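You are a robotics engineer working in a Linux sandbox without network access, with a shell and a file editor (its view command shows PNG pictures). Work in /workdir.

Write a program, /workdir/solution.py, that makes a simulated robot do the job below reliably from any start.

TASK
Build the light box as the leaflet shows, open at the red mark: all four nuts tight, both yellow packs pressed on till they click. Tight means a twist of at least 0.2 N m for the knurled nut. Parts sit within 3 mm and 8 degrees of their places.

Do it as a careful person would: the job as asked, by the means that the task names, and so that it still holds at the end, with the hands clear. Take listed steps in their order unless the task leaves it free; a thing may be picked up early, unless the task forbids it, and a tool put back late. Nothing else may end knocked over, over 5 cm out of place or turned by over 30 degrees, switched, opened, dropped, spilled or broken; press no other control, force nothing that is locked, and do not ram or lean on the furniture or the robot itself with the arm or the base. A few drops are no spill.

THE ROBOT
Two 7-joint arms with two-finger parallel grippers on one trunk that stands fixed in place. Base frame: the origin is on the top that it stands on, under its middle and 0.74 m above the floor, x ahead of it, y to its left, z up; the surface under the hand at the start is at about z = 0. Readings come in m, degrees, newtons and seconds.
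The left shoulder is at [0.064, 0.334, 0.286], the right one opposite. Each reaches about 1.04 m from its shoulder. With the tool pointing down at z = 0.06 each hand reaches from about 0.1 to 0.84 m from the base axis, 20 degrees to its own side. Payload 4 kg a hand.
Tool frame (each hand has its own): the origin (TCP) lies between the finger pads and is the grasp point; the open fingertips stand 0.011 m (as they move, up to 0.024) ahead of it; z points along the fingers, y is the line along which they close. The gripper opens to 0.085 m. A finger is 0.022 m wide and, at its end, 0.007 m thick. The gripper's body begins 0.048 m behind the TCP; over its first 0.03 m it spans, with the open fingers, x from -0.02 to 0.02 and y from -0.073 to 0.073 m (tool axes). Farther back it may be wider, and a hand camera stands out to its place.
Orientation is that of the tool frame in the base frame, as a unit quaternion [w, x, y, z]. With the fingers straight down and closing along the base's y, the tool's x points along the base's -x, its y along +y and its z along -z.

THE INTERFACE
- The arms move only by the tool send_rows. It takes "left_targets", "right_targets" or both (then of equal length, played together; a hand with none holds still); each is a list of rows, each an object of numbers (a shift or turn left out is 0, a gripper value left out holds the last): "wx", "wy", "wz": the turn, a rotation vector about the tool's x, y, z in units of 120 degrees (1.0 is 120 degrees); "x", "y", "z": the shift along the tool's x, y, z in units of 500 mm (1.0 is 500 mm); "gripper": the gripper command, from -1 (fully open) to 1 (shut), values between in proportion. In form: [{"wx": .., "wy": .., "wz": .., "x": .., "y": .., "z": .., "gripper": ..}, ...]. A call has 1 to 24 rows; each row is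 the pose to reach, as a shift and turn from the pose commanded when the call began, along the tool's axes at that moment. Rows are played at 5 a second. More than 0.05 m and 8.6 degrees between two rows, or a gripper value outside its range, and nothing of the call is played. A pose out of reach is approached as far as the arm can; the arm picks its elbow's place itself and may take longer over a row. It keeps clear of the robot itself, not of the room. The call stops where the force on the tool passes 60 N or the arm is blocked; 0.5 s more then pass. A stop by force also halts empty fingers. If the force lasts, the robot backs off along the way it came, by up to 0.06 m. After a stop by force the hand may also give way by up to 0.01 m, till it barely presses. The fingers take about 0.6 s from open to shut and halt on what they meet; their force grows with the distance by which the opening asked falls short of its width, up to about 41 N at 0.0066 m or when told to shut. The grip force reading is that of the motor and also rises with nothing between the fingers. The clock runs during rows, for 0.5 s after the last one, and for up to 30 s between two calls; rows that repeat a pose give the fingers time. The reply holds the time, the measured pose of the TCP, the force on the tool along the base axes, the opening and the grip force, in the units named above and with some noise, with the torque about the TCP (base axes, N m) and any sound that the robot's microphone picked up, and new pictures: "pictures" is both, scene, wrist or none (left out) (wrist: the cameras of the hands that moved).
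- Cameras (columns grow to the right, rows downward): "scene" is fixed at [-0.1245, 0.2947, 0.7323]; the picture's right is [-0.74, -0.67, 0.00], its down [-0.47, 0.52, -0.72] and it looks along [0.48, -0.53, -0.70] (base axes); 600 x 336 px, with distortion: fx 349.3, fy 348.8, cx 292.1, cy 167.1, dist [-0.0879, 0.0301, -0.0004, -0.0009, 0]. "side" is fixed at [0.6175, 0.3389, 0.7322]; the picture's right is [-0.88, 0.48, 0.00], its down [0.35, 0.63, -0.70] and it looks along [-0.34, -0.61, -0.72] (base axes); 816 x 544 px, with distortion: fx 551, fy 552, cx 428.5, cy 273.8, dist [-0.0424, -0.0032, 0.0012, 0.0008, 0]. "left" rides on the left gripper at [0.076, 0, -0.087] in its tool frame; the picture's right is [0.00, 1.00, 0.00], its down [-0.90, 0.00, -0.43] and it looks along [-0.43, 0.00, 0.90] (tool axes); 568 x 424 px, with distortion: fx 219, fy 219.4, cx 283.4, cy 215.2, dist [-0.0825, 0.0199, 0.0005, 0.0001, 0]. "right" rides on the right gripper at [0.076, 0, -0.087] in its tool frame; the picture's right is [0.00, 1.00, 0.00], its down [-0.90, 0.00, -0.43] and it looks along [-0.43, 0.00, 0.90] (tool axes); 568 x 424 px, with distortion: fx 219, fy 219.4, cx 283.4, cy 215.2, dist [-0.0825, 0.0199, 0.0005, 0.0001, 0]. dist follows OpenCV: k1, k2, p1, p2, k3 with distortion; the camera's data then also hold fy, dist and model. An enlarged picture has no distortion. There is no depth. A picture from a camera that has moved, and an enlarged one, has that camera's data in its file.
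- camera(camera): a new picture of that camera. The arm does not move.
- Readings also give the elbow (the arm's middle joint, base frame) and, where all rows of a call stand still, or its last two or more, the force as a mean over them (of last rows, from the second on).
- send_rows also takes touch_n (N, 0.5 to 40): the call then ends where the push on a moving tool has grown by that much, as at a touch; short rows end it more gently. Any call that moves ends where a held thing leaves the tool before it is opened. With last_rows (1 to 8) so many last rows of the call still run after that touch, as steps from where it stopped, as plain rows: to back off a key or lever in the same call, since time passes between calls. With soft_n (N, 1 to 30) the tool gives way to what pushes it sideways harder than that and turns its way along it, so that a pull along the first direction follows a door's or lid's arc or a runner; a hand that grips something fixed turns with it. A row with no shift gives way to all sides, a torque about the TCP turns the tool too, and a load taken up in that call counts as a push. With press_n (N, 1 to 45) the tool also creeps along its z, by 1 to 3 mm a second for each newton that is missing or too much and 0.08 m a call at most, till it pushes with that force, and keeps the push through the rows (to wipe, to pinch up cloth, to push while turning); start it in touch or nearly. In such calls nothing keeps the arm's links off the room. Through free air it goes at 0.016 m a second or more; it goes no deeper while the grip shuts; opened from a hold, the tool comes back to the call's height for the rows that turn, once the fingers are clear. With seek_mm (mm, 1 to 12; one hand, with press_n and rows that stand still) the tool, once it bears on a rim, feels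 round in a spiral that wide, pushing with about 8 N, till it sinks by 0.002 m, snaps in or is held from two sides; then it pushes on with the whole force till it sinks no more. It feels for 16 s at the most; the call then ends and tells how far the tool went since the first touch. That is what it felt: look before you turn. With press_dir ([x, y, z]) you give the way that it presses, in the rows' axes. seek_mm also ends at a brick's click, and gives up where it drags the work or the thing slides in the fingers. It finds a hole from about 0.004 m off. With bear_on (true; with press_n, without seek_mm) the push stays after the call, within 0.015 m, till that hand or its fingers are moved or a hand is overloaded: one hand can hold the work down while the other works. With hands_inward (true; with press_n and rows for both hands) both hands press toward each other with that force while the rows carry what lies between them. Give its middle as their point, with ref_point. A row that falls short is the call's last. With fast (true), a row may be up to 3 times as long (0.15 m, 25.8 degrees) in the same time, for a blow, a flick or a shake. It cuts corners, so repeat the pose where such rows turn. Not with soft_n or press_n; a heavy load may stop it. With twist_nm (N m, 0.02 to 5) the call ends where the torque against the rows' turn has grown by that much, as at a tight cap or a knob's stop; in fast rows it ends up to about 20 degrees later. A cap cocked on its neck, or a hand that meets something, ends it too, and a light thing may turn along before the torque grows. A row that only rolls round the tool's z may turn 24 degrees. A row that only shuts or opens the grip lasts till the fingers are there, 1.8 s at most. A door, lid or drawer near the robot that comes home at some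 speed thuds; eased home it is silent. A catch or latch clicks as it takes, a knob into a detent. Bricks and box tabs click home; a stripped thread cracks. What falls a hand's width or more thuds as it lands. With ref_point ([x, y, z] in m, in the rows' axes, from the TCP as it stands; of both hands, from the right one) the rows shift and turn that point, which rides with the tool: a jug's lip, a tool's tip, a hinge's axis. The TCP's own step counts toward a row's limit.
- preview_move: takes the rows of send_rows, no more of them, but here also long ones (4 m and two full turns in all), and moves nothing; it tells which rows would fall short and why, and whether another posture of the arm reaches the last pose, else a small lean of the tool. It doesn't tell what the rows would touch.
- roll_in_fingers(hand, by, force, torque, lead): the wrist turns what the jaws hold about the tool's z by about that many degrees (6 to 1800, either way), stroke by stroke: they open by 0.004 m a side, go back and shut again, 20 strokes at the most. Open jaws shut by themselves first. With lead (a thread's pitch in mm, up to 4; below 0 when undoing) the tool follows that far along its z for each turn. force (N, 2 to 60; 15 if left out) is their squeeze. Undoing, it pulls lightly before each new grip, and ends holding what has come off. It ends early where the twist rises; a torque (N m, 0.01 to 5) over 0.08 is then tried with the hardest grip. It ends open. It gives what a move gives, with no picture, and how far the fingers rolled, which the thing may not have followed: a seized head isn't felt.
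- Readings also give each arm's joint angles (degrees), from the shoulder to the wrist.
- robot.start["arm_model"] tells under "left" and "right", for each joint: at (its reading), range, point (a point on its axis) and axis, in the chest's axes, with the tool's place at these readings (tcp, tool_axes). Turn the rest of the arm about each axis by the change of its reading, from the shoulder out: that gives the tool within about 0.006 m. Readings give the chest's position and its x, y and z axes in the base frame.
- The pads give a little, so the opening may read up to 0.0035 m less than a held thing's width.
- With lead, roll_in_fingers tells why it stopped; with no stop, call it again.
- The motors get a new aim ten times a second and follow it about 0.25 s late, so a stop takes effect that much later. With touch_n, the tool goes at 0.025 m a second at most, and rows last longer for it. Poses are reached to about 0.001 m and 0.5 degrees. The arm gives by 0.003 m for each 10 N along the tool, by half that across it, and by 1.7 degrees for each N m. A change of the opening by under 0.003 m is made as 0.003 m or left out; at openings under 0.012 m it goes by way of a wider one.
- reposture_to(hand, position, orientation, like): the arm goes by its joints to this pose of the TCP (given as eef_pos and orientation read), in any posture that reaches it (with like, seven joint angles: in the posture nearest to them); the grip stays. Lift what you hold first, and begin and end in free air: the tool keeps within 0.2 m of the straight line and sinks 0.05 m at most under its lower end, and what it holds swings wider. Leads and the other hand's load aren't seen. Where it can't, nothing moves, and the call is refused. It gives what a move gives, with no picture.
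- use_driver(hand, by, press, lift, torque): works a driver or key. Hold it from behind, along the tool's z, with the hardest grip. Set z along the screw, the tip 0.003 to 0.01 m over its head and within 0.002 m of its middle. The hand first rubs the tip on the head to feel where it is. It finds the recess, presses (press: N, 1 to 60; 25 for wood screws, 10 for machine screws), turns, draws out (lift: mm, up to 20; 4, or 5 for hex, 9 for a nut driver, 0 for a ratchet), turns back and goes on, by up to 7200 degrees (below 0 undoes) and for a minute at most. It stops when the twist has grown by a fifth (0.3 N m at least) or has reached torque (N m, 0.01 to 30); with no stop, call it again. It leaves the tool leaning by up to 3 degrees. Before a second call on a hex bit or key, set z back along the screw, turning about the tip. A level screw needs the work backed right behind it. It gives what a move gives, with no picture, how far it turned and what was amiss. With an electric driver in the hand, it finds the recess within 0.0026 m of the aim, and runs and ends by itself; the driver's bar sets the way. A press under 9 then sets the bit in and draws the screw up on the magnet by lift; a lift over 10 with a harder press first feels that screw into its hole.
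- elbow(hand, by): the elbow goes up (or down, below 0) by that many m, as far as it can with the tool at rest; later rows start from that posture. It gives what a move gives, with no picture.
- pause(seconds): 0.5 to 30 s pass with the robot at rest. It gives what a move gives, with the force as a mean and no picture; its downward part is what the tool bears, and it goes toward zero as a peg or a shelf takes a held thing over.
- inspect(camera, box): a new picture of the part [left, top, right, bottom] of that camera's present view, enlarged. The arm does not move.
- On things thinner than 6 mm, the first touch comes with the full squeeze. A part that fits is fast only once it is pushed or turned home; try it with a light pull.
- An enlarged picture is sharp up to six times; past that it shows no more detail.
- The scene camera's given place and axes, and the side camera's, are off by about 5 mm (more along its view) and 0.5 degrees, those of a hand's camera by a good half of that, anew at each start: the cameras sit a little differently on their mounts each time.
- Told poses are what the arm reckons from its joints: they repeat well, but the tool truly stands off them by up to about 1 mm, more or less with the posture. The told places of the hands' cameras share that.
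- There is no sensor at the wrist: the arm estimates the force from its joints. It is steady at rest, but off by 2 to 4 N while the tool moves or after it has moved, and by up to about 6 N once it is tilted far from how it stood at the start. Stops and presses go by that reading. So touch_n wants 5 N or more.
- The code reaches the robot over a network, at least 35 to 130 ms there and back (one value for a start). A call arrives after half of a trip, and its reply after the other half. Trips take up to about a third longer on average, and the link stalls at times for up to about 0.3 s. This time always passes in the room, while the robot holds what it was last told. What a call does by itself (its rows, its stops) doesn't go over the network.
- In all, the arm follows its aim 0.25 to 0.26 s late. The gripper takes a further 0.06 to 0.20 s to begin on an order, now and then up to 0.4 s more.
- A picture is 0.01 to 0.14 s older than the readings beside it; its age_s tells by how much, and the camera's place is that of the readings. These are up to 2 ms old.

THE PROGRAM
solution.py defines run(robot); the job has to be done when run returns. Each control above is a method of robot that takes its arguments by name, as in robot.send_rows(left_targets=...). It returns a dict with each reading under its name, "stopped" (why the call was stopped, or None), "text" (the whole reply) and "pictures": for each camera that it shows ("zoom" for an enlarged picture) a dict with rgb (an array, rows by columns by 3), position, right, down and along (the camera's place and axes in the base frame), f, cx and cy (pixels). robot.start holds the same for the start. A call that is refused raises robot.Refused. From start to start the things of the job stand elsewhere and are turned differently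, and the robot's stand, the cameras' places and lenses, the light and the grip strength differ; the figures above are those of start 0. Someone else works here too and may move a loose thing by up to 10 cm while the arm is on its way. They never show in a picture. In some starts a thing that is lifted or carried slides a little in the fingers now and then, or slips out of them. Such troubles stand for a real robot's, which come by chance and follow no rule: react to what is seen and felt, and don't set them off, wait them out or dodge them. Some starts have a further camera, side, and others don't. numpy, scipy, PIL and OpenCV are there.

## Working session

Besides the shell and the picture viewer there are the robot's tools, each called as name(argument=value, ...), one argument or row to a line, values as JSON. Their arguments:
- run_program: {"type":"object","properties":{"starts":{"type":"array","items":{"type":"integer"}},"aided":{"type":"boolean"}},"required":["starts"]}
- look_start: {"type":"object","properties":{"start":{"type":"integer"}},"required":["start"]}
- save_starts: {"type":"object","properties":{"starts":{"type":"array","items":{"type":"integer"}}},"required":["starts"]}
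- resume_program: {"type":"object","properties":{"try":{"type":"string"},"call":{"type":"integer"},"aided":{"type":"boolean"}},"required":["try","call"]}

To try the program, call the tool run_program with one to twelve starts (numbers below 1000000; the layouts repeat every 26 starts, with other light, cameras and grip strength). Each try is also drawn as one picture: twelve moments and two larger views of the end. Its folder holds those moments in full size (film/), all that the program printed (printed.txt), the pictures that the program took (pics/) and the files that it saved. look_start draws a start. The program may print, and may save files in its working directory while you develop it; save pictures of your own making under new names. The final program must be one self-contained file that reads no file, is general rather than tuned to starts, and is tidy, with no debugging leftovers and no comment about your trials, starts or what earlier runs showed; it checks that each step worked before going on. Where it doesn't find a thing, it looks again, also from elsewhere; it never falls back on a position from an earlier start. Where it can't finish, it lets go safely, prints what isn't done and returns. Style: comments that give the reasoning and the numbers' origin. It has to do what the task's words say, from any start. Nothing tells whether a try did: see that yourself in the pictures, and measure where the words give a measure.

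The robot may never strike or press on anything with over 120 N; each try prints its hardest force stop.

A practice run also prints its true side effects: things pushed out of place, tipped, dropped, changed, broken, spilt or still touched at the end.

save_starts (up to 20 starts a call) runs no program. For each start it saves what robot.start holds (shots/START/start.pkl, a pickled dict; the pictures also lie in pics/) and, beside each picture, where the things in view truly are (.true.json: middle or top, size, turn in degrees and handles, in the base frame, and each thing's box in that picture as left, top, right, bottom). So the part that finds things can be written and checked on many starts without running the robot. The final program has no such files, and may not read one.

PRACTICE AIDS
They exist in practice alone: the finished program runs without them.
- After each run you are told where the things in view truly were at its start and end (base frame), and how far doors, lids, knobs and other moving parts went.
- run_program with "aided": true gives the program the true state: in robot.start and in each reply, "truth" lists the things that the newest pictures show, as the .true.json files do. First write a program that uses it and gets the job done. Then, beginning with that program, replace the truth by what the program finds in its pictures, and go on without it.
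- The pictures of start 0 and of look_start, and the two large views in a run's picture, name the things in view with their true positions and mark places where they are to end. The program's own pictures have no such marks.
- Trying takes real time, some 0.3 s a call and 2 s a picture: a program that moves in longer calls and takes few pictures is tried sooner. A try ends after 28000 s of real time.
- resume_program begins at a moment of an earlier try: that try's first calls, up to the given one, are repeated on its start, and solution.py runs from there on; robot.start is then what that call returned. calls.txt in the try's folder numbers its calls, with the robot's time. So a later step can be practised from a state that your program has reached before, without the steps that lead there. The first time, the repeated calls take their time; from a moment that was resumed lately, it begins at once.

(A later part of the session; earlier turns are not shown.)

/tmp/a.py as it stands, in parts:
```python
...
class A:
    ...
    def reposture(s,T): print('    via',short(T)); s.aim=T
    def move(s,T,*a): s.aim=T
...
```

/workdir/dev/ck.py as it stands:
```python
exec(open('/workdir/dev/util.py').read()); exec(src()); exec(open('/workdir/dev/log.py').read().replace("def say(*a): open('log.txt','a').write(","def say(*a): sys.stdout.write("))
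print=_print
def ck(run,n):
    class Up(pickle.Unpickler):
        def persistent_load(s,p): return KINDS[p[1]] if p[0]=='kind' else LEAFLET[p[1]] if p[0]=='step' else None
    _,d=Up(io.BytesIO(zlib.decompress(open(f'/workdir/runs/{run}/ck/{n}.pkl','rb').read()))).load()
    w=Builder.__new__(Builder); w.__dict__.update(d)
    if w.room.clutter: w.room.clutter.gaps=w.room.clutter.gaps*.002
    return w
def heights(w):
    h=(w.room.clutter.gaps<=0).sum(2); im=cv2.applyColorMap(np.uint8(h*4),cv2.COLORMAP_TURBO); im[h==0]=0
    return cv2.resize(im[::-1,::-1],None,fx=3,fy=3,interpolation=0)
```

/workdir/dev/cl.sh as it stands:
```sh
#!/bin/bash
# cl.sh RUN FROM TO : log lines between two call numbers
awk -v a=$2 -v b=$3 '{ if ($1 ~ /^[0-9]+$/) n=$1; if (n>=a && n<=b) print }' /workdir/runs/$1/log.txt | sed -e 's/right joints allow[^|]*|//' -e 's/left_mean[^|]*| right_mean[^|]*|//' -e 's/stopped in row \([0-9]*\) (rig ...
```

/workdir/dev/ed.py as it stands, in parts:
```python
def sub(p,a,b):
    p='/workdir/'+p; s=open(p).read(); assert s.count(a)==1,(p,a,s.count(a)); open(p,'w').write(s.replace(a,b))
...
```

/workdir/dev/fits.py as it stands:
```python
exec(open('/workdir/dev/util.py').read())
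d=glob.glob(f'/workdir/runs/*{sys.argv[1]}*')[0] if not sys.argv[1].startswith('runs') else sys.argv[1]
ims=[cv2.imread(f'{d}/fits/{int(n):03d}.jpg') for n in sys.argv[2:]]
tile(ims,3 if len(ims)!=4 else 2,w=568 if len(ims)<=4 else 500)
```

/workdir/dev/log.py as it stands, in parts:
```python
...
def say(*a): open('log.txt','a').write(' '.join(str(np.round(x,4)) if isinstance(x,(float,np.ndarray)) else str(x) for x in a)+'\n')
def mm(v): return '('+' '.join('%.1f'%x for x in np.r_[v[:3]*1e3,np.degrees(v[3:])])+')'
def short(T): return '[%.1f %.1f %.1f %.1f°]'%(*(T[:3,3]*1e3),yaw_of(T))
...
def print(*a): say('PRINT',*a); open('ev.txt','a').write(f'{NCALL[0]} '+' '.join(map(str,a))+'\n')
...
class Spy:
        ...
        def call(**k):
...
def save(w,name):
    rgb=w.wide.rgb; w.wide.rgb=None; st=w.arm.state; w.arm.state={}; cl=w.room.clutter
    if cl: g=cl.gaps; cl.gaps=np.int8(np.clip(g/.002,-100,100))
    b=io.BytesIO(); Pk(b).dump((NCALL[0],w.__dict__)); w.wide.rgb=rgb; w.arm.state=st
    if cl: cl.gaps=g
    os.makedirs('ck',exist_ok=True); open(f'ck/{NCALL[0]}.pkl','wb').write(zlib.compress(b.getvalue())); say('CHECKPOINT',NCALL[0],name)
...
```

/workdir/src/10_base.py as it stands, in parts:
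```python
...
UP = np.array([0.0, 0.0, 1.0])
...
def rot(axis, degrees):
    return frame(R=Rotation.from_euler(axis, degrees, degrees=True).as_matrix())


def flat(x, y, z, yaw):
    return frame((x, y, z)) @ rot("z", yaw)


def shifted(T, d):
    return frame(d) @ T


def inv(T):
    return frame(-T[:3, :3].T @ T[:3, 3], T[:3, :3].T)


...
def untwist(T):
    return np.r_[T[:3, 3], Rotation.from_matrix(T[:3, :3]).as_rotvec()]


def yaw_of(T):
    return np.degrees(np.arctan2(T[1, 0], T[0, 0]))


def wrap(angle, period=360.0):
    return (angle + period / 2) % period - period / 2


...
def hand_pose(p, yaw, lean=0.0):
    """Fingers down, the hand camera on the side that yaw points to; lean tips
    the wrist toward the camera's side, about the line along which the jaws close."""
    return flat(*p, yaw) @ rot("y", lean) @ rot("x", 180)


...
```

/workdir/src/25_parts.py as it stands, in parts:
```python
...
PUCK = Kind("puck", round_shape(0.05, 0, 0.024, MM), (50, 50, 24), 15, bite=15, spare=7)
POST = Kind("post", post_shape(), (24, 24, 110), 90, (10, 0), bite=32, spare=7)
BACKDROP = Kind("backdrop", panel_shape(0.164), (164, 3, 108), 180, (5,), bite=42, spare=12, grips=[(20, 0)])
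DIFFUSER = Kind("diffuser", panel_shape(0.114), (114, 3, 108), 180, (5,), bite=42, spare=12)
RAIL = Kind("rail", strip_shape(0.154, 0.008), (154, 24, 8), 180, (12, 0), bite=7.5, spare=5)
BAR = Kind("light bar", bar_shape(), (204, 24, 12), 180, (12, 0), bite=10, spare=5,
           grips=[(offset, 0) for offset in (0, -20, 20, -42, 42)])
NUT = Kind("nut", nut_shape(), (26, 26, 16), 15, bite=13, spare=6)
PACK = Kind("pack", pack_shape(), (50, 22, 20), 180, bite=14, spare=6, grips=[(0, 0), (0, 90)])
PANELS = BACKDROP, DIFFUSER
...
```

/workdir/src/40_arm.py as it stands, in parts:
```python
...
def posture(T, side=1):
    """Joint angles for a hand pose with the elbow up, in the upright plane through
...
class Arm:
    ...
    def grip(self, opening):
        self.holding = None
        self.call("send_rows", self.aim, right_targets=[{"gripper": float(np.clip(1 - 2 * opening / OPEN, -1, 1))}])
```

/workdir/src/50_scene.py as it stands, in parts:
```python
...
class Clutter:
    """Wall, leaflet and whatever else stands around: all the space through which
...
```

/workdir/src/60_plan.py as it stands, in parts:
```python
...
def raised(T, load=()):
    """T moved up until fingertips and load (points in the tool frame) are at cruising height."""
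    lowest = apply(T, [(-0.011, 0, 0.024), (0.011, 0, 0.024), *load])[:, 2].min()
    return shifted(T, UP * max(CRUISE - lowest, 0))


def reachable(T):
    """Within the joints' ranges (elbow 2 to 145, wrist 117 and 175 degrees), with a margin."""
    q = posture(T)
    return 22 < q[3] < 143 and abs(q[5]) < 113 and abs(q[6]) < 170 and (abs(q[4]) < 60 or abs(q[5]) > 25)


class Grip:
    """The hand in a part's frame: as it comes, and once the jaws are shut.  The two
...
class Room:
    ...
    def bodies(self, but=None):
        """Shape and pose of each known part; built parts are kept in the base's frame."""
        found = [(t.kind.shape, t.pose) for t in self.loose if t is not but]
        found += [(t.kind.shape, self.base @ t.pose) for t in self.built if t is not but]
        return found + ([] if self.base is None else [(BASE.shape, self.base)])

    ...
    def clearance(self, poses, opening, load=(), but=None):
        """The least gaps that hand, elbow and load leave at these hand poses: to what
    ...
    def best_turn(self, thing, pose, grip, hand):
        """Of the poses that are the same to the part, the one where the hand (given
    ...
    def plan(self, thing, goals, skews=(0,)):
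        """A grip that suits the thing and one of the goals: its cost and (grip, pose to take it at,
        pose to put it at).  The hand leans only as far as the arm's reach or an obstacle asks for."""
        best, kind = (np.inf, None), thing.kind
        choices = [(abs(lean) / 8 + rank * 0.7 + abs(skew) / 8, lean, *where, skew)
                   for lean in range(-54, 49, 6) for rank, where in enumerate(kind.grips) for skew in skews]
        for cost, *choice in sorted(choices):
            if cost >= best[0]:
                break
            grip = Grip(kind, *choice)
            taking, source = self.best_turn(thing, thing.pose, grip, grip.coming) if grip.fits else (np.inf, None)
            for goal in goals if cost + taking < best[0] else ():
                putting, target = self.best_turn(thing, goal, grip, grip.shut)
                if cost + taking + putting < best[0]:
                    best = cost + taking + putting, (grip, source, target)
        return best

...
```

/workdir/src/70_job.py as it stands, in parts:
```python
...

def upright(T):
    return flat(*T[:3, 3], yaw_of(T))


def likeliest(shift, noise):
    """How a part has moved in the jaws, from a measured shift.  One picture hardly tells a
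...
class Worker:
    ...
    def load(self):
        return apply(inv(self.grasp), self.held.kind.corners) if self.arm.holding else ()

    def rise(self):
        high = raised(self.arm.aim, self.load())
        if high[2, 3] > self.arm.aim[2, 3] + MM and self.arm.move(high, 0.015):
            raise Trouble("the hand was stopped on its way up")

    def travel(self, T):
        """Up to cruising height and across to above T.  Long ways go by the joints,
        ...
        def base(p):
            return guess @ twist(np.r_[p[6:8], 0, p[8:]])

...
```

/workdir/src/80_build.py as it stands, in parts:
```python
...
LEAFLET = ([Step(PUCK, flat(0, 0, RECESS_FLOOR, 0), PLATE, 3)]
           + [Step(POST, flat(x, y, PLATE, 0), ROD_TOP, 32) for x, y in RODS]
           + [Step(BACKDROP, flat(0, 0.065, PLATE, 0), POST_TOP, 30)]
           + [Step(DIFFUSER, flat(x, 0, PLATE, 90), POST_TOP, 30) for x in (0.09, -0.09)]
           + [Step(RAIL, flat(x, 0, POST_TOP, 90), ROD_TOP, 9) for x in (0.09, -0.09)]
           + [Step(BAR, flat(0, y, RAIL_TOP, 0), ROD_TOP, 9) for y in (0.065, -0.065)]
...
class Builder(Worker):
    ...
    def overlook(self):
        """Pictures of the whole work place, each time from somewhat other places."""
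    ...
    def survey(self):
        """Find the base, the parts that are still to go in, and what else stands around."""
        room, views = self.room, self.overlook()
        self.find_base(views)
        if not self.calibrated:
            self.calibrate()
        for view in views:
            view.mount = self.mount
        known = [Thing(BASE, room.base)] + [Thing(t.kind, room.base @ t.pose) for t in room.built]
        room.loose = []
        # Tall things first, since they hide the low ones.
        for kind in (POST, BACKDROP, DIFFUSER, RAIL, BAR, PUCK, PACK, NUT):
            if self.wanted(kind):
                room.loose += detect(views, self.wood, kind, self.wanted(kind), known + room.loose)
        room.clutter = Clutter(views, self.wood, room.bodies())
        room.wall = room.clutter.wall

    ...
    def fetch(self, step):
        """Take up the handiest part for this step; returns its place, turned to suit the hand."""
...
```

```bash
cd /workdir && dev/cl.sh 025_start9 171 272 170 | grep -v "CHECK" | awk 'NR>18' | head -120
```

```text
196 send 4  t 401.2 p 455.0 195.6 126.2 F [1.3, 2.2, -1.5] w 3.0 36.8  
197 send 11  t 404.0 p 454.4 195.1 285.6 F [1.2, 0.9, -2.8] w 3.0 36.9  
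198 repo 0  t 414.9 p 480.8 -20.5 286.2 F [0.1, 2.0, -1.2] w 3.0 36.6  
  FIT 41 gauge pic 199 q 0.79 n 155 (1.6 0.0 0.0 0.0 0.0 0.0)
  FIT 42 gauge pic 199 q 0.87 n 207 (4.5 -0.0 4.9 0.0 -4.1 0.0)
  GAUGE (1.6 -0.1 -0.2 -0.0 -0.5 -0.0) TRUE-EST (0.3 -0.2 -5.8) tilt 5
  FIT 43 sight pic 200 q 0.95 n 237 (-0.3 -0.8 0.0 0.0 0.0 0.0)
  FIT 44 sight pic 201 q 0.86 n 112 (0.3 0.8 0.0 0.0 0.0 0.4)
202 send 1  t 416.3 p 480.6 -21.3 285.8 F [-0.3, 1.4, -1.8] w 3.0 36.5  
203 send 3 touch_n=12 t 418.9 p 480.7 -21.7 234.6 F [0.3, 1.6, -1.5] w 3.0 36.2  
204 send 3 touch_n=8 t 420.1 p 480.7 -21.4 218.4 F [0.2, 1.0, 0.5] w 3.0 36.9  
205 send 10 touch_n=5 t 422.9 p 481.1 -21.7 213.9 F [-0.6, 1.5, 0.4] w 3.0 36.7 TOUCH 10 
206 send 2  t 423.9 p 480.8 -21.9 223.5 F [-0.2, 0.9, -2.0] w 3.0 36.8  
LOWER backdrop False (0.2 -0.5 118.3)
207 send 5  t 425.5 p 480.4 -21.3 287.3 F [-0.1, 2.0, -1.2] w 3.0 37.1  
208 send 1  t 426.3 p 479.3 -20.0 286.3 F [0.0, 0.8, -1.2] w 3.0 36.7  
  FIT 45 gauge pic 209 q 0.82 n 166 (-1.1 -0.1 0.0 0.0 0.0 0.0)
  FIT 46 gauge pic 209 q 0.89 n 207 (5.0 -0.1 7.7 0.0 -5.2 0.0)
  GAUGE (5.2 0.1 -10.4 0.0 -5.4 -0.1) TRUE-EST (-0.2 1.1 5.1) tilt 4
  FIT 47 sight pic 210 q 0.96 n 253 (0.1 -0.2 0.0 0.0 0.0 0.0)
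  FIT 48 sight pic 211 q 0.83 n 108 (0.3 0.8 0.0 0.0 0.0 0.5)
212 send 2  t 427.9 p 479.9 -15.7 287.1 F [0.0, 2.6, -0.8] w 3.0 36.5  
213 send 3 touch_n=12 t 430.2 p 480.0 -16.3 243.6 F [1.3, 2.0, -1.0] w 3.0 36.8  
214 send 3 touch_n=8 t 431.4 p 480.1 -16.1 227.8 F [0.2, 2.4, -0.6] w 3.0 36.7  
215 send 9 touch_n=5 t 433.8 p 480.3 -15.9 218.8 F [1.8, 2.1, -1.1] w 3.0 36.9  
216 send 24 touch_n=8 t 439.2 p 480.4 -16.9 147.6 F [0.5, 1.6, -1.3] w 3.0 36.7  
217 send 12 touch_n=8 t 442.2 p 480.6 -17.2 111.2 F [-0.8, -1.6, -1.7] w 3.0 36.6  
LOWER backdrop True (0.0 -0.9 -2.3)
218 send 1 grip 0.36 t 443.2 p 480.5 -16.7 111.1 F [-0.8, 1.7, -1.4] w 26.6 0.1  
219 send 8  t 445.4 p 479.8 -15.5 221.2 F [0.0, 0.6, -0.3] w 26.6 0.0  
  FIT 49 spot pic 220 q 0.98 n 102 (-0.7 1.2 1.6 0.0 0.0 0.1)
SPOT build backdrop [0.98 0.07] TRUE-EST (1.4 0.8 0.0) tilt 0
TAKE diffuser [379.9 231.0 4.9 80.3°] lean -0 at (0.0 0.0 90.0) turn 0 0
221 send 1 grip 0.36 t 446.6 p 479.8 -16.1 220.6 F [-0.1, 0.6, 0.0] w 26.6 0.1  
222 repo 0  t 448.9 p 325.2 240.7 219.0 F [0.3, 0.7, -0.4] w 26.6 0.0  
224 repo 0  t 450.5 p 434.2 222.0 218.3 F [0.7, 1.7, -1.0] w 26.6 0.1  
  FIT 50 measure pic 223 q 0.90 n 175 (-0.4 0.6 0.0 0.0 -0.0 -0.3)
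226 send 4  t 452.3 p 379.1 230.5 219.3 F [0.3, 1.9, -0.1] w 26.6 0.0  
227 send 3 touch_n=12 t 454.9 p 379.3 230.5 166.4 F [0.8, 1.4, -0.1] w 26.6 0.1  
  FIT 51 measure pic 228 q 0.93 n 122 (-0.0 -0.3 0.0 -0.2 0.0 0.0)
229 send 3 touch_n=8 t 456.9 p 379.3 230.7 141.9 F [-0.4, 1.4, -1.3] w 26.6 0.0  
230 send 12 touch_n=8 t 459.9 p 379.4 230.8 95.1 F [-0.5, 2.1, 0.3] w 26.6 0.1  
231 send 1 grip 1.00 t 461.1 p 379.3 230.8 95.1 F [0.9, 1.9, -0.7] w 3.0 36.8  
232 send 4  t 462.5 p 379.1 230.4 125.3 F [-0.1, 1.2, -3.0] w 3.0 36.5  
233 send 11  t 465.3 p 378.8 230.8 285.0 F [-0.2, 1.7, -1.6] w 3.0 36.9  
234 repo 0  t 469.0 p 414.8 -131.9 285.1 F [1.9, 1.9, -1.0] w 3.0 36.6  
  FIT 52 gauge pic 235 q 0.48 n 130 (-2.0 -0.1 0.0 0.0 0.0 0.0)
  FIT 53 gauge pic 235 q 0.89 n 129 (5.1 -0.2 -4.2 -0.0 -2.1 0.0)
  GAUGE (5.1 -0.1 -21.0 0.0 -2.1 -0.1) TRUE-EST (-1.8 -0.2 -1.8) tilt 0
  FIT 54 sight pic 236 q 0.92 n 327 (0.1 1.2 0.0 0.0 0.0 0.2)
  FIT 55 sight pic 237 q 0.91 n 100 (0.6 -0.6 0.0 0.0 0.0 -0.0)
238 send 1  t 470.4 p 414.9 -132.8 285.1 F [1.3, 2.4, -2.1] w 3.0 36.5  
239 send 2 touch_n=12 t 472.2 p 413.8 -131.9 255.2 F [0.2, 2.4, -1.3] w 3.0 36.6  
240 send 3 touch_n=8 t 473.5 p 413.7 -132.0 239.0 F [0.6, 1.7, -1.1] w 3.0 36.2  
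241 send 10 touch_n=5 t 475.8 p 414.2 -131.8 235.0 F [0.3, 1.8, 0.9] w 3.0 36.9 TOUCH 9  
242 send 2  t 476.8 p 414.0 -132.1 243.1 F [0.4, 1.1, -1.4] w 3.0 36.4  
LOWER diffuser False (-0.2 -0.1 117.8)
243 send 5  t 478.4 p 413.2 -132.4 306.9 F [1.2, 0.7, -1.8] w 3.0 36.7  
244 send 1  t 479.2 p 414.6 -131.4 306.5 F [-0.2, 0.9, -1.2] w 3.0 37.0  
  FIT 56 gauge pic 245 q 0.78 n 123 (1.7 0.3 0.0 0.0 0.0 0.0)
  FIT 57 gauge pic 245 q 0.90 n 109 (1.1 -0.1 -6.4 0.0 0.1 0.0)
  GAUGE (8.2 0.1 -19.4 -0.0 -2.7 -0.2) TRUE-EST (-4.1 -0.4 -3.6) tilt 2
  FIT 58 sight pic 246 q 0.95 n 325 (-0.2 0.2 0.0 0.0 0.0 0.0)
  FIT 59 sight pic 247 q 0.89 n 105 (0.6 -1.0 0.0 0.0 0.0 -0.2)
248 send 1  t 480.6 p 411.6 -132.8 306.2 F [0.5, 1.3, -1.7] w 3.0 36.4  
249 send 3 touch_n=12 t 483.3 p 411.8 -131.9 254.1 F [2.2, 2.0, -1.0] w 3.0 36.8  
250 send 3 touch_n=8 t 484.6 p 412.3 -132.1 238.0 F [1.3, 2.1, -1.0] w 3.0 36.7  
251 send 10 touch_n=5 t 486.6 p 412.6 -133.0 234.7 F [1.9, 2.3, 0.2] w 3.0 36.5 TOUCH 7  
252 send 2  t 487.6 p 412.2 -132.5 242.0 F [0.8, 1.8, -0.4] w 3.0 36.4  
LOWER diffuser False (0.2 -0.3 118.1)
253 send 1 touch_n=8 t 488.4 p 412.6 -131.7 238.4 F [2.7, 1.9, -0.4] w 3.0 37.0  
254 send 10 touch_n=5 t 490.6 p 412.9 -131.1 234.4 F [2.1, 1.8, -0.1] w 3.0 36.6 TOUCH 8  
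255 send 2  t 491.6 p 412.7 -131.5 242.6 F [1.2, 1.4, -1.8] w 3.0 36.9  
LOWER diffuser False (-0.6 0.7 118.7)
256 send 1 touch_n=8 t 492.4 p 411.4 -132.8 239.0 F [5.5, 2.9, -0.9] w 3.0 37.5  
257 send 10 touch_n=5 t 494.7 p 412.1 -132.7 235.2 F [2.8, 1.6, -0.5] w 3.0 36.5 TOUCH 8  
258 send 2  t 495.6 p 411.7 -132.8 242.4 F [3.9, 1.2, -1.3] w 3.0 36.7  
LOWER diffuser False (1.0 -0.6 118.5)
259 send 1 touch_n=8 t 496.4 p 412.4 -131.1 238.9 F [5.0, 1.2, 1.2] w 3.0 36.9  
260 send 9 touch_n=5 t 498.6 p 412.1 -130.8 234.9 F [3.5, 1.2, -0.5] w 3.0 36.9 TOUCH 8  
261 send 2  t 499.6 p 411.8 -130.7 241.8 F [3.1, 2.0, -2.5] w 3.0 36.4  
LOWER diffuser False (-0.8 0.3 117.9)
262 send 1 touch_n=8 t 500.4 p 411.6 -132.6 238.3 F [3.9, 3.5, -0.5] w 3.0 36.8  
263 send 9 touch_n=5 t 502.2 p 411.4 -133.4 235.5 F [4.0, 0.7, -1.5] w 3.0 36.6 TOUCH 6  
264 send 2  t 503.2 p 410.3 -133.9 242.1 F [3.2, 0.1, -1.8] w 3.0 36.6  
LOWER diffuser False (-1.0 -0.6 118.2)
265 send 1 touch_n=8 t 504.0 p 410.2 -132.4 238.5 F [2.8, -0.2, -0.6] w 3.3 36.8  
266 send 9 touch_n=5 t 505.8 p 410.3 -132.3 235.7 F [2.6, -1.3, -1.4] w 3.3 37.0 TOUCH 6  
267 send 2  t 506.8 p 410.1 -132.4 240.7 F [3.3, -0.8, -2.9] w 3.3 36.1  
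LOWER diffuser False (-1.2 -1.4 116.8)
268 send 1 touch_n=8 t 507.6 p 411.5 -131.7 236.9 F [1.0, 2.0, -2.0] w 3.0 36.9  
269 send 9 touch_n=5 t 509.3 p 411.7 -131.8 235.2 F [0.9, 1.1, 0.5] w 3.0 36.3 TOUCH 6  
270 send 2  t 510.3 p 411.4 -132.1 242.3 F [1.9, 1.9, -0.9] w 3.0 37.0  
LOWER diffuser False (-1.2 1.2 118.4)
PRINT diffuser: the diffuser doesn't go into its place
271 send 5  t 511.9 p 411.6 -131.8 306.1 F [0.5, 2.2, -1.1] w 3.0 36.7  
272 repo 0  t 515.8 p 379.1 231.1 307.6 F [-0.2, 1.1, -0.9] w 3.0 36.3  
```

```bash
cd /workdir && python dev/fits.py runs/025_start9 42 46 53 57 ; python - <<'EOF'
import pickle,glob,numpy as np
for f in sorted(glob.glob('/workdir/shots/*/start.pkl'),key=lambda f:int(f.split('/')[-2]))[:26]:
    d=pickle.load(open(f,'rb')); p=d['pictures']['scene']; print(f.split('/')[-2],np.round(p['position'],2),np.round(p['along'],2),round(p['f']),p['rgb'].shape[:2],end=' | ')
EOF
```

```text
0 [-0.12  0.29  0.73] [ 0.48 -0.53 -0.7 ] 349 (336, 600) | 1 [0.41 0.56 0.71] [-0.03 -0.78 -0.63] 355 (336, 600) | 2 [-0.09  0.19  0.88] [ 0.35 -0.5  -0.79] 347 (336, 600) | 3 [-0.1   0.18  0.88] [ 0.36 -0.43 -0.82] 363 (336, 600) | 4 [-0.1   0.31  0.7 ] [ 0.39 -0.63 -0.68] 309 (336, 600) | 5 [-0.09 -0.01  0.8 ] [ 0.48 -0.04 -0.88] 241 (336, 600) | 6 [0.36 0.53 0.76] [-0.12 -0.7  -0.7 ] 355 (336, 600) | 7 [0.46 0.58 0.68] [-0.14 -0.77 -0.62] 357 (336, 600) | 8 [-0.09 -0.    0.81] [ 0.49 -0.   -0.87] 259 (336, 600) | 9 [0.57 0.67 0.65] [-0.29 -0.75 -0.59] 395 (336, 600) | 10 [0.58 0.6  0.69] [-0.29 -0.68 -0.67] 345 (336, 600) | 11 [-0.23  0.33  0.69] [ 0.54 -0.6  -0.59] 369 (336, 600) | 12 [-0.09  0.29  0.66] [ 0.42 -0.68 -0.61] 347 (336, 600) | 13 [0.45 0.53 0.61] [-0.24 -0.79 -0.56] 364 (336, 600) | 14 [-0.04  0.15  0.85] [ 0.42 -0.42 -0.81] 314 (336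, 600) | 15 [0.34 0.89 1.01] [-0.01 -0.72 -0.69] 423 (336, 600) | 16 [0.6  0.97 0.91] [-0.19 -0.77 -0.61] 423 (336, 600) | 17 [-0.16  0.31  0.93] [ 0.48 -0.38 -0.79] 370 (336, 600) | 18 [-0.11  0.3   0.9 ] [ 0.42 -0.39 -0.82] 341 (336, 600) | 19 [0.48 0.65 0.68] [-0.17 -0.76 -0.63] 342 (336, 600) | 20 [-0.24  0.26  0.87] [ 0.56 -0.39 -0.73] 370 (336, 600) | 21 [-0.22  0.47  0.6 ] [ 0.46 -0.71 -0.54] 345 (336, 600) | 22 [0.53 0.44 0.83] [-0.18 -0.45 -0.87] 398 (336, 600) | 23 [0.52 0.67 0.62] [-0.22 -0.78 -0.58] 368 (336, 600) | 24 [-0.12 -0.05  0.8 ] [ 0.25 -0.35 -0.9 ] 226 (336, 600) | 25 [-0.07  0.4   0.76] [ 0.34 -0.65 -0.68] 320 (336, 600) | 
```

View /workdir/view/s1.png

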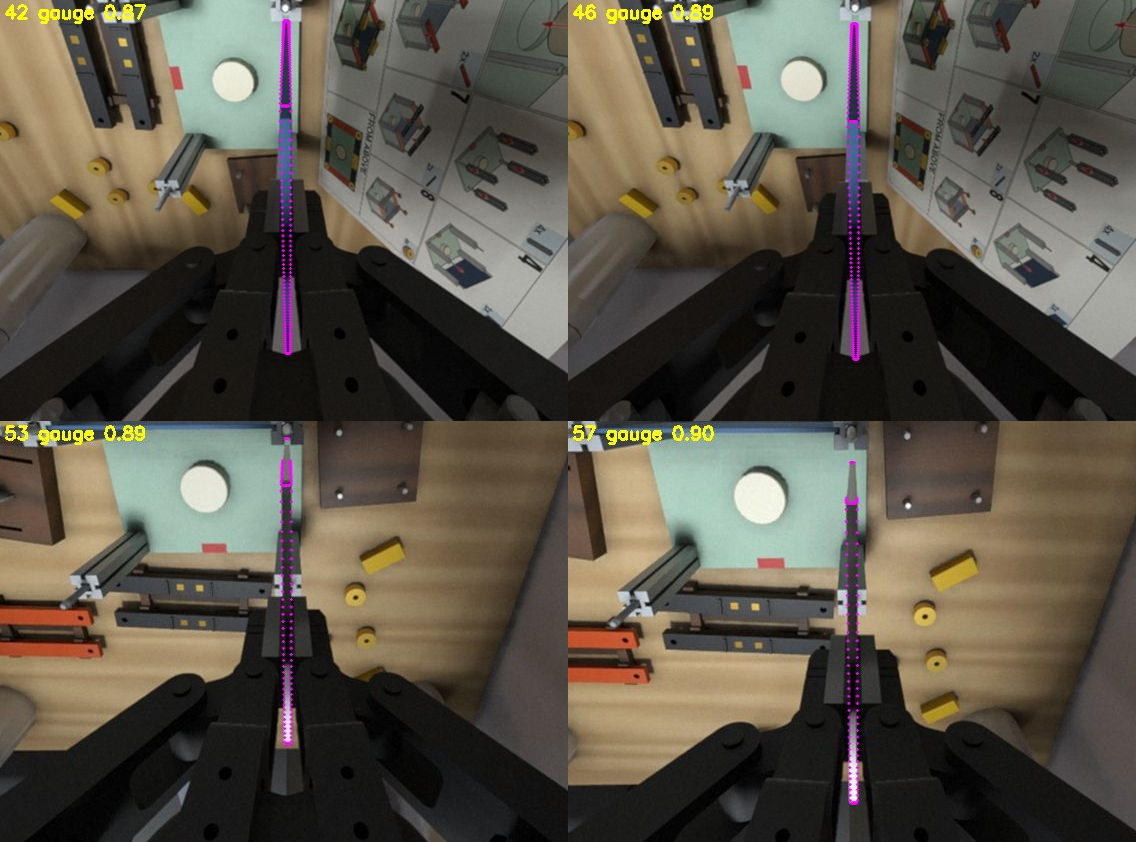

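```bash
cd /workdir && python - <<'EOF'
import glob,re
for f in sorted(glob.glob('runs/02[1235]_*/log.txt')):
    L=open(f).read().split('\n'); takes=0; kind='?'; t0=None; out=[]
    for l in L:
        m=re.match(r'TAKE (light bar|\w+)',l)
        if m: kind=m.group(1); takes+=1
        m=re.match(r'(\d+) (\w+) (\d+) (.*?)t ([\d.]+) p (\S+) (\S+) (\S+)',l)
        if m:
            if 'grip 1.00' in l: t0=float(m.group(5)); p0=[float(m.group(i)) for i in (6,7,8)]; n0=int(m.group(1))
            if 'left the tool' in l and t0: out.append('%s take#%d +%d %s dt %.1f dz %.0f dxy %.0f'%(kind,takes,int(m.group(1))-n0,m.group(2),float(m.group(5))-t0,float(m.group(8))-p0[2],((float(m.group(6))-p0[0])**2+(float(m.group(7))-p0[1])**2)**.5))
        m=re.match(r'  GAUGE \((\S+) (\S+) (\S+) (\S+) (\S+)',l)
        if m and (abs(float(m.group(3)))>2.5): 
            s='slide %s#%d'%(kind,takes)
            if not out or not out[-1].startswith(s): out.append(s+' '+m.group(3))
    print(f.split('/')[1],takes,out)
EOF
```

```text
021_start26 0 []
021_start27 0 []
021_start28 0 []
021_start29 0 []
021_start30 0 []
021_start31 0 []
021_start32 0 []
021_start33 0 []
021_start34 0 []
021_start35 0 []
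021_start36 0 []
021_start37 0 []
022_start0 18 []
022_start9 4 ['post take#3 +43 send dt 107.7 dz 70 dxy 141']
023_start0 18 []
023_start10 18 []
023_start12 19 ['slide post#3 -2.9', 'slide post#4 -22.4', 'slide post#5 -4.1', 'nut take#15 +2 send dt 3.6 dz 161 dxy 1']
023_start13 11 []
023_start2 18 ['rail take#9 +2 send dt 2.7 dz 79 dxy 1', 'slide rail#10 -3.8']
023_start3 12 ['slide light bar#12 -7.1']
023_start5 20 ['slide post#2 -5.9', 'post take#2 +12 send dt 18.7 dz 96 dxy 344', 'nut take#16 +2 send dt 3.4 dz 134 dxy 0']
023_start9 18 ['post take#2 +2 send dt 2.0 dz 35 dxy 1', 'slide backdrop#7 -5.1', 'light bar take#13 +1 send dt 1.3 dz 30 dxy 1']
025_start1 9 ['post take#3 +3 repo dt 7.1 dz 186 dxy 293']
025_start10 19 []
025_start13 6 []
025_start2 21 ['slide light bar#11 -3.0', 'nut take#13 +2 send dt 3.7 dz 158 dxy 1', 'nut take#17 +3 repo dt 6.7 dz 188 dxy 5']
025_start3 6 ['backdrop take#6 +2 send dt 2.6 dz 89 dxy 0']
025_start4 18 ['puck take#1 +8 send dt 16.0 dz 118 dxy 334', 'nut take#14 +2 send dt 2.8 dz 98 dxy 1', 'slide nut#17 -5.1']
025_start6 18 []
025_start9 11 ['slide post#3 -3.9', 'slide backdrop#6 -10.4', 'slide diffuser#7 -21.0']
```

```bash
cd /workdir && cat > /tmp/b.py <<'EOF'
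exec(open('/tmp/a.py').read().split('for run,k in')[0])
for run,n in (('025_start3',208),('025_start9',143),('025_start13',142),('025_start4',170)):
    w=ck(run,n); r=w.room
    t=[t for t in r.loose if t.kind is BACKDROP][0]; print(run,short(t.pose),mm(untwist(inv(upright(t.pose))@t.pose)),[short(x.pose) for x in r.loose if x.kind in PANELS])
    g=Grip(BACKDROP,0,20,0,0); print(g.fits)
    for pose in (t.pose,r.base@w.todo[0].place):
      for turn in (0,180):
        S=pose@rot('z',turn); low=S@g.coming; high=raised(low,g.load)
        way=[shifted(low,UP*z) for z in np.arange(0,high[2,3]-low[2,3]+.02,.02)]
        print('%d%d %6.1f %6.1f j7 %4.0f'%(reachable(low),reachable(high),*(np.array(r.clearance(way,g.opening,(),but=t))*1e3),posture(low)[6]))
EOF
python /tmp/b.py; grep -n "SURVEY\|TAKE back" runs/025_start3/log.txt | cut -c1-330
```

```text
025_start3 [484.1 11.9 5.1 77.3°] (0.0 0.0 0.0 -4.7 0.1 0.0) ['[484.1 11.9 5.1 77.3°]', '[446.1 22.2 5.1 77.6°]', '[406.9 30.0 5.1 78.6°]']
True
11    0.2   68.0 j7   31
11    0.3   50.0 j7 -147
11   23.0  118.0 j7   66
11   23.0   94.0 j7 -108
025_start9 [459.3 216.6 5.0 80.3°] (0.0 0.0 0.0 -2.7 -0.0 -0.0) ['[459.3 216.6 5.0 80.3°]', '[419.9 223.6 5.0 80.2°]', '[380.6 230.7 4.9 80.6°]']
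True
10    1.5   76.0 j7   24
11    1.4   58.0 j7 -155
11   23.0   14.0 j7 -123
11   23.0   12.0 j7   53
025_start13 [498.2 41.8 4.9 93.5°] (0.0 0.0 0.0 -2.5 -0.0 -0.0) ['[498.2 41.8 4.9 93.5°]', '[458.2 39.2 4.9 93.6°]', '[418.6 36.9 4.9 93.7°]']
True
11    1.6   80.0 j7   50
11    1.6   46.0 j7 -127
11   23.0   18.0 j7  -90
11   23.0   28.0 j7   84
025_start4 [441.4 -49.8 5.0 100.8°] (0.0 0.0 0.0 -2.5 0.0 0.0) ['[441.4 -49.8 5.0 100.8°]', '[401.9 -56.9 4.9 100.9°]', '[359.8 -64.6 4.8 101.0°]']
True
11    1.7   72.0 j7   60
11    1.7   44.0 j7 -115
11   23.0   28.0 j7  -90
11   23.0   28.0 j7   84
17:SURVEY base [419.7 -216.1 0.0 89.9°] wall -0.648 mount (0.3 4.6 0.1 0.0 0.1 0.0) post[486.7 -447.8 10.0 84.8°] post[423.2 -441.5 10.0 84.4°] post[416.5 -511.4 10.0 83.4°] post[480.2 -517.4 10.0 84.4°] backdrop[482.9 13.6 4.8 77.1°] diffuser[445.6 22.3 5.0 77.4°] diffuser[407.4 30.6 5.1 77.3°] rail[260.6 -19.1 12.0 50.4°] rail
167:TAKE backdrop [482.9 13.6 4.8 77.1°] lean -0 at (20.0 0.0 90.0) turn 0 0
188:SURVEY base [420.7 -215.7 0.0 90.1°] wall -0.642 mount (0.3 4.6 0.1 0.0 0.1 0.0) backdrop[484.5 12.5 5.1 77.3°] diffuser[446.6 21.9 4.8 77.5°] diffuser[407.8 31.1 5.0 77.8°] rail[260.8 -19.1 12.0 50.4°] rail[217.7 16.5 12.0 50.3°] light bar[244.8 -233.5 12.0 93.5°] light bar[145.3 -284.2 0.0 87.8°] pack[124.1 -520.3 0.0 123.
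197:SURVEY base [420.1 -216.3 0.0 89.7°] wall -0.642 mount (0.3 4.6 0.1 0.0 0.1 0.0) backdrop[485.3 11.9 5.3 77.1°] diffuser[445.4 21.8 5.1 77.1°] diffuser[406.9 29.6 5.0 77.6°] rail[261.3 -18.9 12.0 50.4°] rail[218.5 16.6 12.0 50.5°] light bar[145.2 -283.9 0.0 87.9°] light bar[243.2 -233.5 12.0 93.7°] pack[124.4 -520.5 0.0 123.
206:SURVEY base [420.1 -216.1 0.0 89.5°] wall -0.642 mount (0.3 4.6 0.1 0.0 0.1 0.0) backdrop[485.3 13.1 5.2 77.4°] diffuser[447.1 21.5 5.1 77.4°] diffuser[405.9 29.8 5.0 77.5°] rail[260.8 -18.9 12.0 50.5°] rail[218.0 16.3 12.0 50.6°] light bar[145.1 -284.1 0.0 87.8°] light bar[243.0 -233.7 12.0 93.9°] pack[123.8 -519.9 0.0 123.
215:SURVEY base [420.5 -216.3 0.0 90.1°] wall -0.642 mount (0.3 4.6 0.1 0.0 0.1 0.0) backdrop[484.1 11.9 5.1 77.3°] diffuser[446.1 22.2 5.1 77.6°] diffuser[406.9 30.0 5.1 78.6°] rail[218.2 16.6 12.0 50.3°] rail[260.9 -18.9 12.0 50.4°] light bar[145.3 -284.1 0.0 87.9°] light bar[244.1 -233.7 12.0 93.4°] pack[124.4 -520.1 0.0 123.
```

```bash
cd /workdir && dev/cl.sh 025_start1 122 146 150 | tail -32; dev/cl.sh 025_start13 160 184 150 | tail -32
```

```text
122 repo 0  t 291.7 p 472.0 -490.9 218.3 F [1.7, 0.9, -0.5] w 38.4 0.0  
  FIT 23 measure pic 123 q 0.84 n 172 (-0.9 -0.0 0.0 0.0 0.0 0.8)
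124 send 1  t 292.6 p 471.0 -490.5 218.8 F [1.4, 1.0, -0.3] w 38.4 0.0  
125 send 3 touch_n=12 t 295.0 p 471.1 -490.6 173.8 F [0.5, -0.3, 0.5] w 38.4 0.0  
  FIT 24 measure pic 126 q 0.87 n 140 (-0.0 -0.2 0.0 0.0 0.0 0.1)
127 send 3 touch_n=8 t 296.6 p 470.8 -490.6 148.6 F [-0.3, 0.3, -0.8] w 38.4 0.1  
128 send 10 touch_n=8 t 299.2 p 470.9 -490.6 112.0 F [0.6, 0.4, 0.7] w 38.4 0.1  
129 send 1 grip 1.00 t 300.4 p 470.8 -490.5 111.9 F [0.3, 0.2, 0.9] w 24.0 46.3  
130 send 4  t 301.7 p 471.5 -490.4 141.9 F [1.7, 0.5, -2.9] w 24.0 46.2  
131 send 11  t 304.6 p 470.9 -491.0 297.4 F [0.1, 1.0, 0.0] w 24.0 45.8  
132 repo 0  t 306.4 p 340.2 -330.5 296.5 F [-0.9, -0.8, -1.3] w 24.0 45.7  
  FIT 25 gauge pic 133 q 0.88 n 198 (-0.1 -0.1 0.0 0.0 0.0 0.0)
  FIT 26 gauge pic 133 q 0.69 n 198 (-0.8 -0.1 10.7 -0.0 -1.0 0.0)
  GAUGE (-0.1 -0.1 -0.1 0.0 -0.1 0.2) TRUE-EST (0.8 0.6 0.5) tilt 0
  FIT 27 sight pic 134 q 0.96 n 200 (-0.2 -0.4 0.0 0.0 0.0 0.0)
  FIT 28 sight pic 135 q 0.98 n 84 (-0.0 -0.5 0.0 0.0 0.0 0.0)
136 send 1  t 307.7 p 352.6 -329.9 297.1 F [0.6, -0.1, -1.6] w 24.0 45.2  
137 send 1 touch_n=12 t 309.0 p 352.4 -329.6 277.9 F [1.6, 0.4, -0.6] w 24.0 46.3  
138 send 3 touch_n=8 t 310.2 p 352.3 -329.8 261.7 F [1.4, 0.9, -1.3] w 24.0 45.7  
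139 send 9 touch_n=5 t 312.6 p 352.0 -329.8 252.8 F [0.2, -0.5, -2.9] w 24.0 45.3  
140 send 24 touch_n=8 t 318.0 p 352.2 -329.9 181.3 F [1.4, -1.3, -1.5] w 24.0 45.6  
141 send 23 touch_n=8 t 321.8 p 352.6 -330.0 139.9 F [-1.6, 0.2, 0.2] w 24.0 45.6 TOUCH 17 
LOWER post True (0.4 -0.0 23.9)
142 send 1 grip 0.11 t 322.8 p 352.6 -330.0 139.8 F [-1.4, 0.5, -0.2] w 38.4 0.0  
143 send 6  t 324.6 p 351.9 -329.8 218.9 F [1.0, 0.1, -0.9] w 38.4 0.0  
  FIT 29 spot pic 144 q 0.58 n 158 (0.3 -1.1 4.6 0.0 0.0 1.6)
SPOT build post [0.58 0.34] TRUE-EST (0.3 0.2 24.0) tilt 1
PRINT post: the post isn't seen in its place
145 repo 0  t 327.2 p 457.7 -474.3 350.4 F [2.2, 0.6, -0.5] w 38.4 0.1  
160 repo 0  t 349.6 p 446.2 3.0 220.3 F [-1.1, 2.2, 1.8] w 27.2 0.1  
  FIT 39 measure pic 159 q 0.73 n 155 (-2.0 5.9 0.1 3.3 0.0 -0.3)
162 send 5  t 351.6 p 505.9 7.4 219.6 F [-2.2, 1.9, 1.7] w 27.2 0.0  
163 send 3 touch_n=12 t 354.4 p 506.8 8.2 168.5 F [0.1, 1.1, 1.2] w 27.2 0.0  
  FIT 40 measure pic 164 q 0.81 n 158 (1.3 -4.1 0.0 -2.2 0.0 0.1)
165 send 3 touch_n=8 t 356.5 p 502.6 6.4 143.2 F [1.0, 1.4, 2.4] w 27.2 0.1  
166 send 12 touch_n=8 t 359.5 p 502.3 6.6 95.6 F [-0.7, 1.9, 1.5] w 27.2 0.0  
167 send 1 grip 1.00 t 360.8 p 501.9 6.5 96.0 F [-1.6, 2.0, 1.9] w 2.8 35.2  
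168 send 4  t 362.2 p 502.0 6.7 126.2 F [-0.2, 2.9, -3.0] w 2.8 35.5  
169 send 11  t 365.1 p 502.2 6.7 286.1 F [-0.7, 1.3, 0.6] w 2.8 35.8  
170 repo 0  t 375.8 p 480.9 -184.6 285.8 F [-2.0, 2.6, 0.4] w 2.8 35.5  
  FIT 41 gauge pic 171 q 0.73 n 140 (0.7 0.1 -0.0 0.0 0.0 0.0)
  FIT 42 gauge pic 171 q 0.76 n 207 (8.5 0.1 12.2 -0.0 -7.0 -0.0)
  GAUGE (1.0 -0.1 -0.0 -0.0 -0.1 0.1) TRUE-EST (3.3 -14.0 -1.8) tilt 2
  FIT 43 sight pic 172 q 0.96 n 249 (-0.0 -1.3 0.0 0.0 0.0 0.0)
  FIT 44 sight pic 173 q 0.93 n 107 (0.9 0.1 0.0 0.0 0.0 0.4)
174 send 1  t 377.4 p 479.4 -186.8 286.3 F [-1.5, 2.3, 0.6] w 2.8 36.1  
175 send 3 touch_n=12 t 380.0 p 480.6 -185.7 238.6 F [-0.9, 3.2, 7.5] w 2.8 35.5  
176 send 2 touch_n=8 t 381.3 p 479.9 -185.1 222.2 F [-2.5, 3.1, 5.1] w 2.8 35.5  
177 send 10 touch_n=5 t 383.9 p 480.0 -183.6 214.2 F [-3.7, 5.8, 6.1] w 2.8 36.0  
178 send 24 touch_n=8 t 386.9 p 481.4 -185.7 183.8 F [2.1, 3.8, -1.0] w 3.2 36.0 TOUCH 12 
179 send 24 touch_n=12 t 388.9 p 480.6 -183.2 172.9 F [0.6, 2.4, -1.5] w 3.2 36.0 TOUCH 7  
180 send 24 touch_n=16 t 391.9 p 481.1 -180.3 151.9 F [1.2, 0.4, 2.3] w 2.8 35.2 TOUCH 12 
181 send 15  t 395.5 p 481.1 -180.1 223.1 F [-0.9, 3.2, 1.2] w 2.8 35.7  
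PRINT backdrop: the backdrop went into its grooves askew
182 send 5  t 397.1 p 481.2 -179.8 287.8 F [-0.4, 1.8, -2.9] w 2.8 35.6  
183 repo 0  t 407.9 p 501.9 6.5 286.1 F [-0.1, 1.8, -0.7] w 2.8 35.9  
184 send 7 touch_n=12 t 414.0 p 501.9 5.8 147.6 F [-1.0, 1.5, 0.1] w 2.8 36.0  
```

```bash
cd /workdir && python - <<'EOF'
exec(open('dev/ed.py').read())
sub('src/80_build.py',"        room.clutter = Clutter(views, self.wood, room.bodies())","        room.clutter = Clutter(views, self.wood, room.bodies())")
sub('src/60_plan.py',"taking, source = self.best_turn(thing, thing.pose, grip","taking, source = self.best_turn(thing, upright(thing.pose), grip")
sub('src/70_job.py','''def upright(T):
    return flat(*T[:3, 3], yaw_of(T))


''','')
sub('src/10_base.py','def wrap(','''def upright(T):
    return flat(*T[:3, 3], yaw_of(T))


def wrap(''')
sub('src/25_parts.py',"bite=42, spare=12, grips","bite=40, spare=10, grips")
sub('src/25_parts.py',"bite=42, spare=12)","bite=40, spare=10)")
EOF
cat > dev/x14.py <<'EOF'
def main(w):
    arm,room=w.arm,w.room; rng=np.random.default_rng(int(abs(arm.pose[0,3])*1e5))
    arm.reposture(hand_pose([0.3, 0.55, 0.36], 40), "left")
    w.survey(); save(w,'before')
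    def truth(): return arm.robot.r.camera(camera='scene')['truth']
    for group in ((NUT,NUT,PACK,PACK,PUCK,BAR,RAIL),(POST,POST),([BACKDROP,DIFFUSER][rng.integers(2)],)):
        for kind in group:
            try:
                step=[s for s in LEAFLET if s.kind is kind][0]; w.todo.remove([s for s in w.todo if s.kind is kind][0])
                place=w.fetch(step); src_=w.held.pose.copy()
                T=raised(arm.aim,w.load()); phase='rise'
                if rng.random()<.25:
                    phase='box'; w.travel(shifted(room.base@place@w.grasp,(*rng.normal(0,.015,2),0))); T=arm.aim
                else: T=shifted(arm.aim,(T-arm.aim)[:3,3]*rng.random())
                s={NUT:35,PACK:25,PUCK:20,BAR:5,RAIL:5,POST:4}.get(kind,2.5)
                arm.move(T@rot('y',np.clip(rng.normal(0,s),-45,45))@rot('x',np.clip(rng.normal(0,s/2 if kind not in(BAR,RAIL) else 15),-25,25)),.02)
                p=(arm.pose@inv(w.grasp))[:3,3]; arm.grip(arm.holding+.008); arm.call('pause',arm.aim,seconds=1.5); w.rise()
                c=sorted([(np.linalg.norm((t['centre']-p)[:2]),t['tilt'],t['centre'],t['yaw']) for t in truth() if kind.name in t['name']],key=lambda c:c[0]-(c[1]>3))[:1]
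                say('DROP',kind.name,phase,mm(p),c); open('ev.txt','a').write(f'{kind.name} {phase} {mm(p)} {c}\n')
            except Trouble as e:
                print(kind.name,e)
                if arm.holding: arm.grip(.06)
        w.overlook(); save(w,'after'); pickle.dump(truth(),open(f'truth{NCALL[0]}.pkl','wb'))
EOF
./build.sh dev/log.py dev/x14.py
```

```text
(no output)
```

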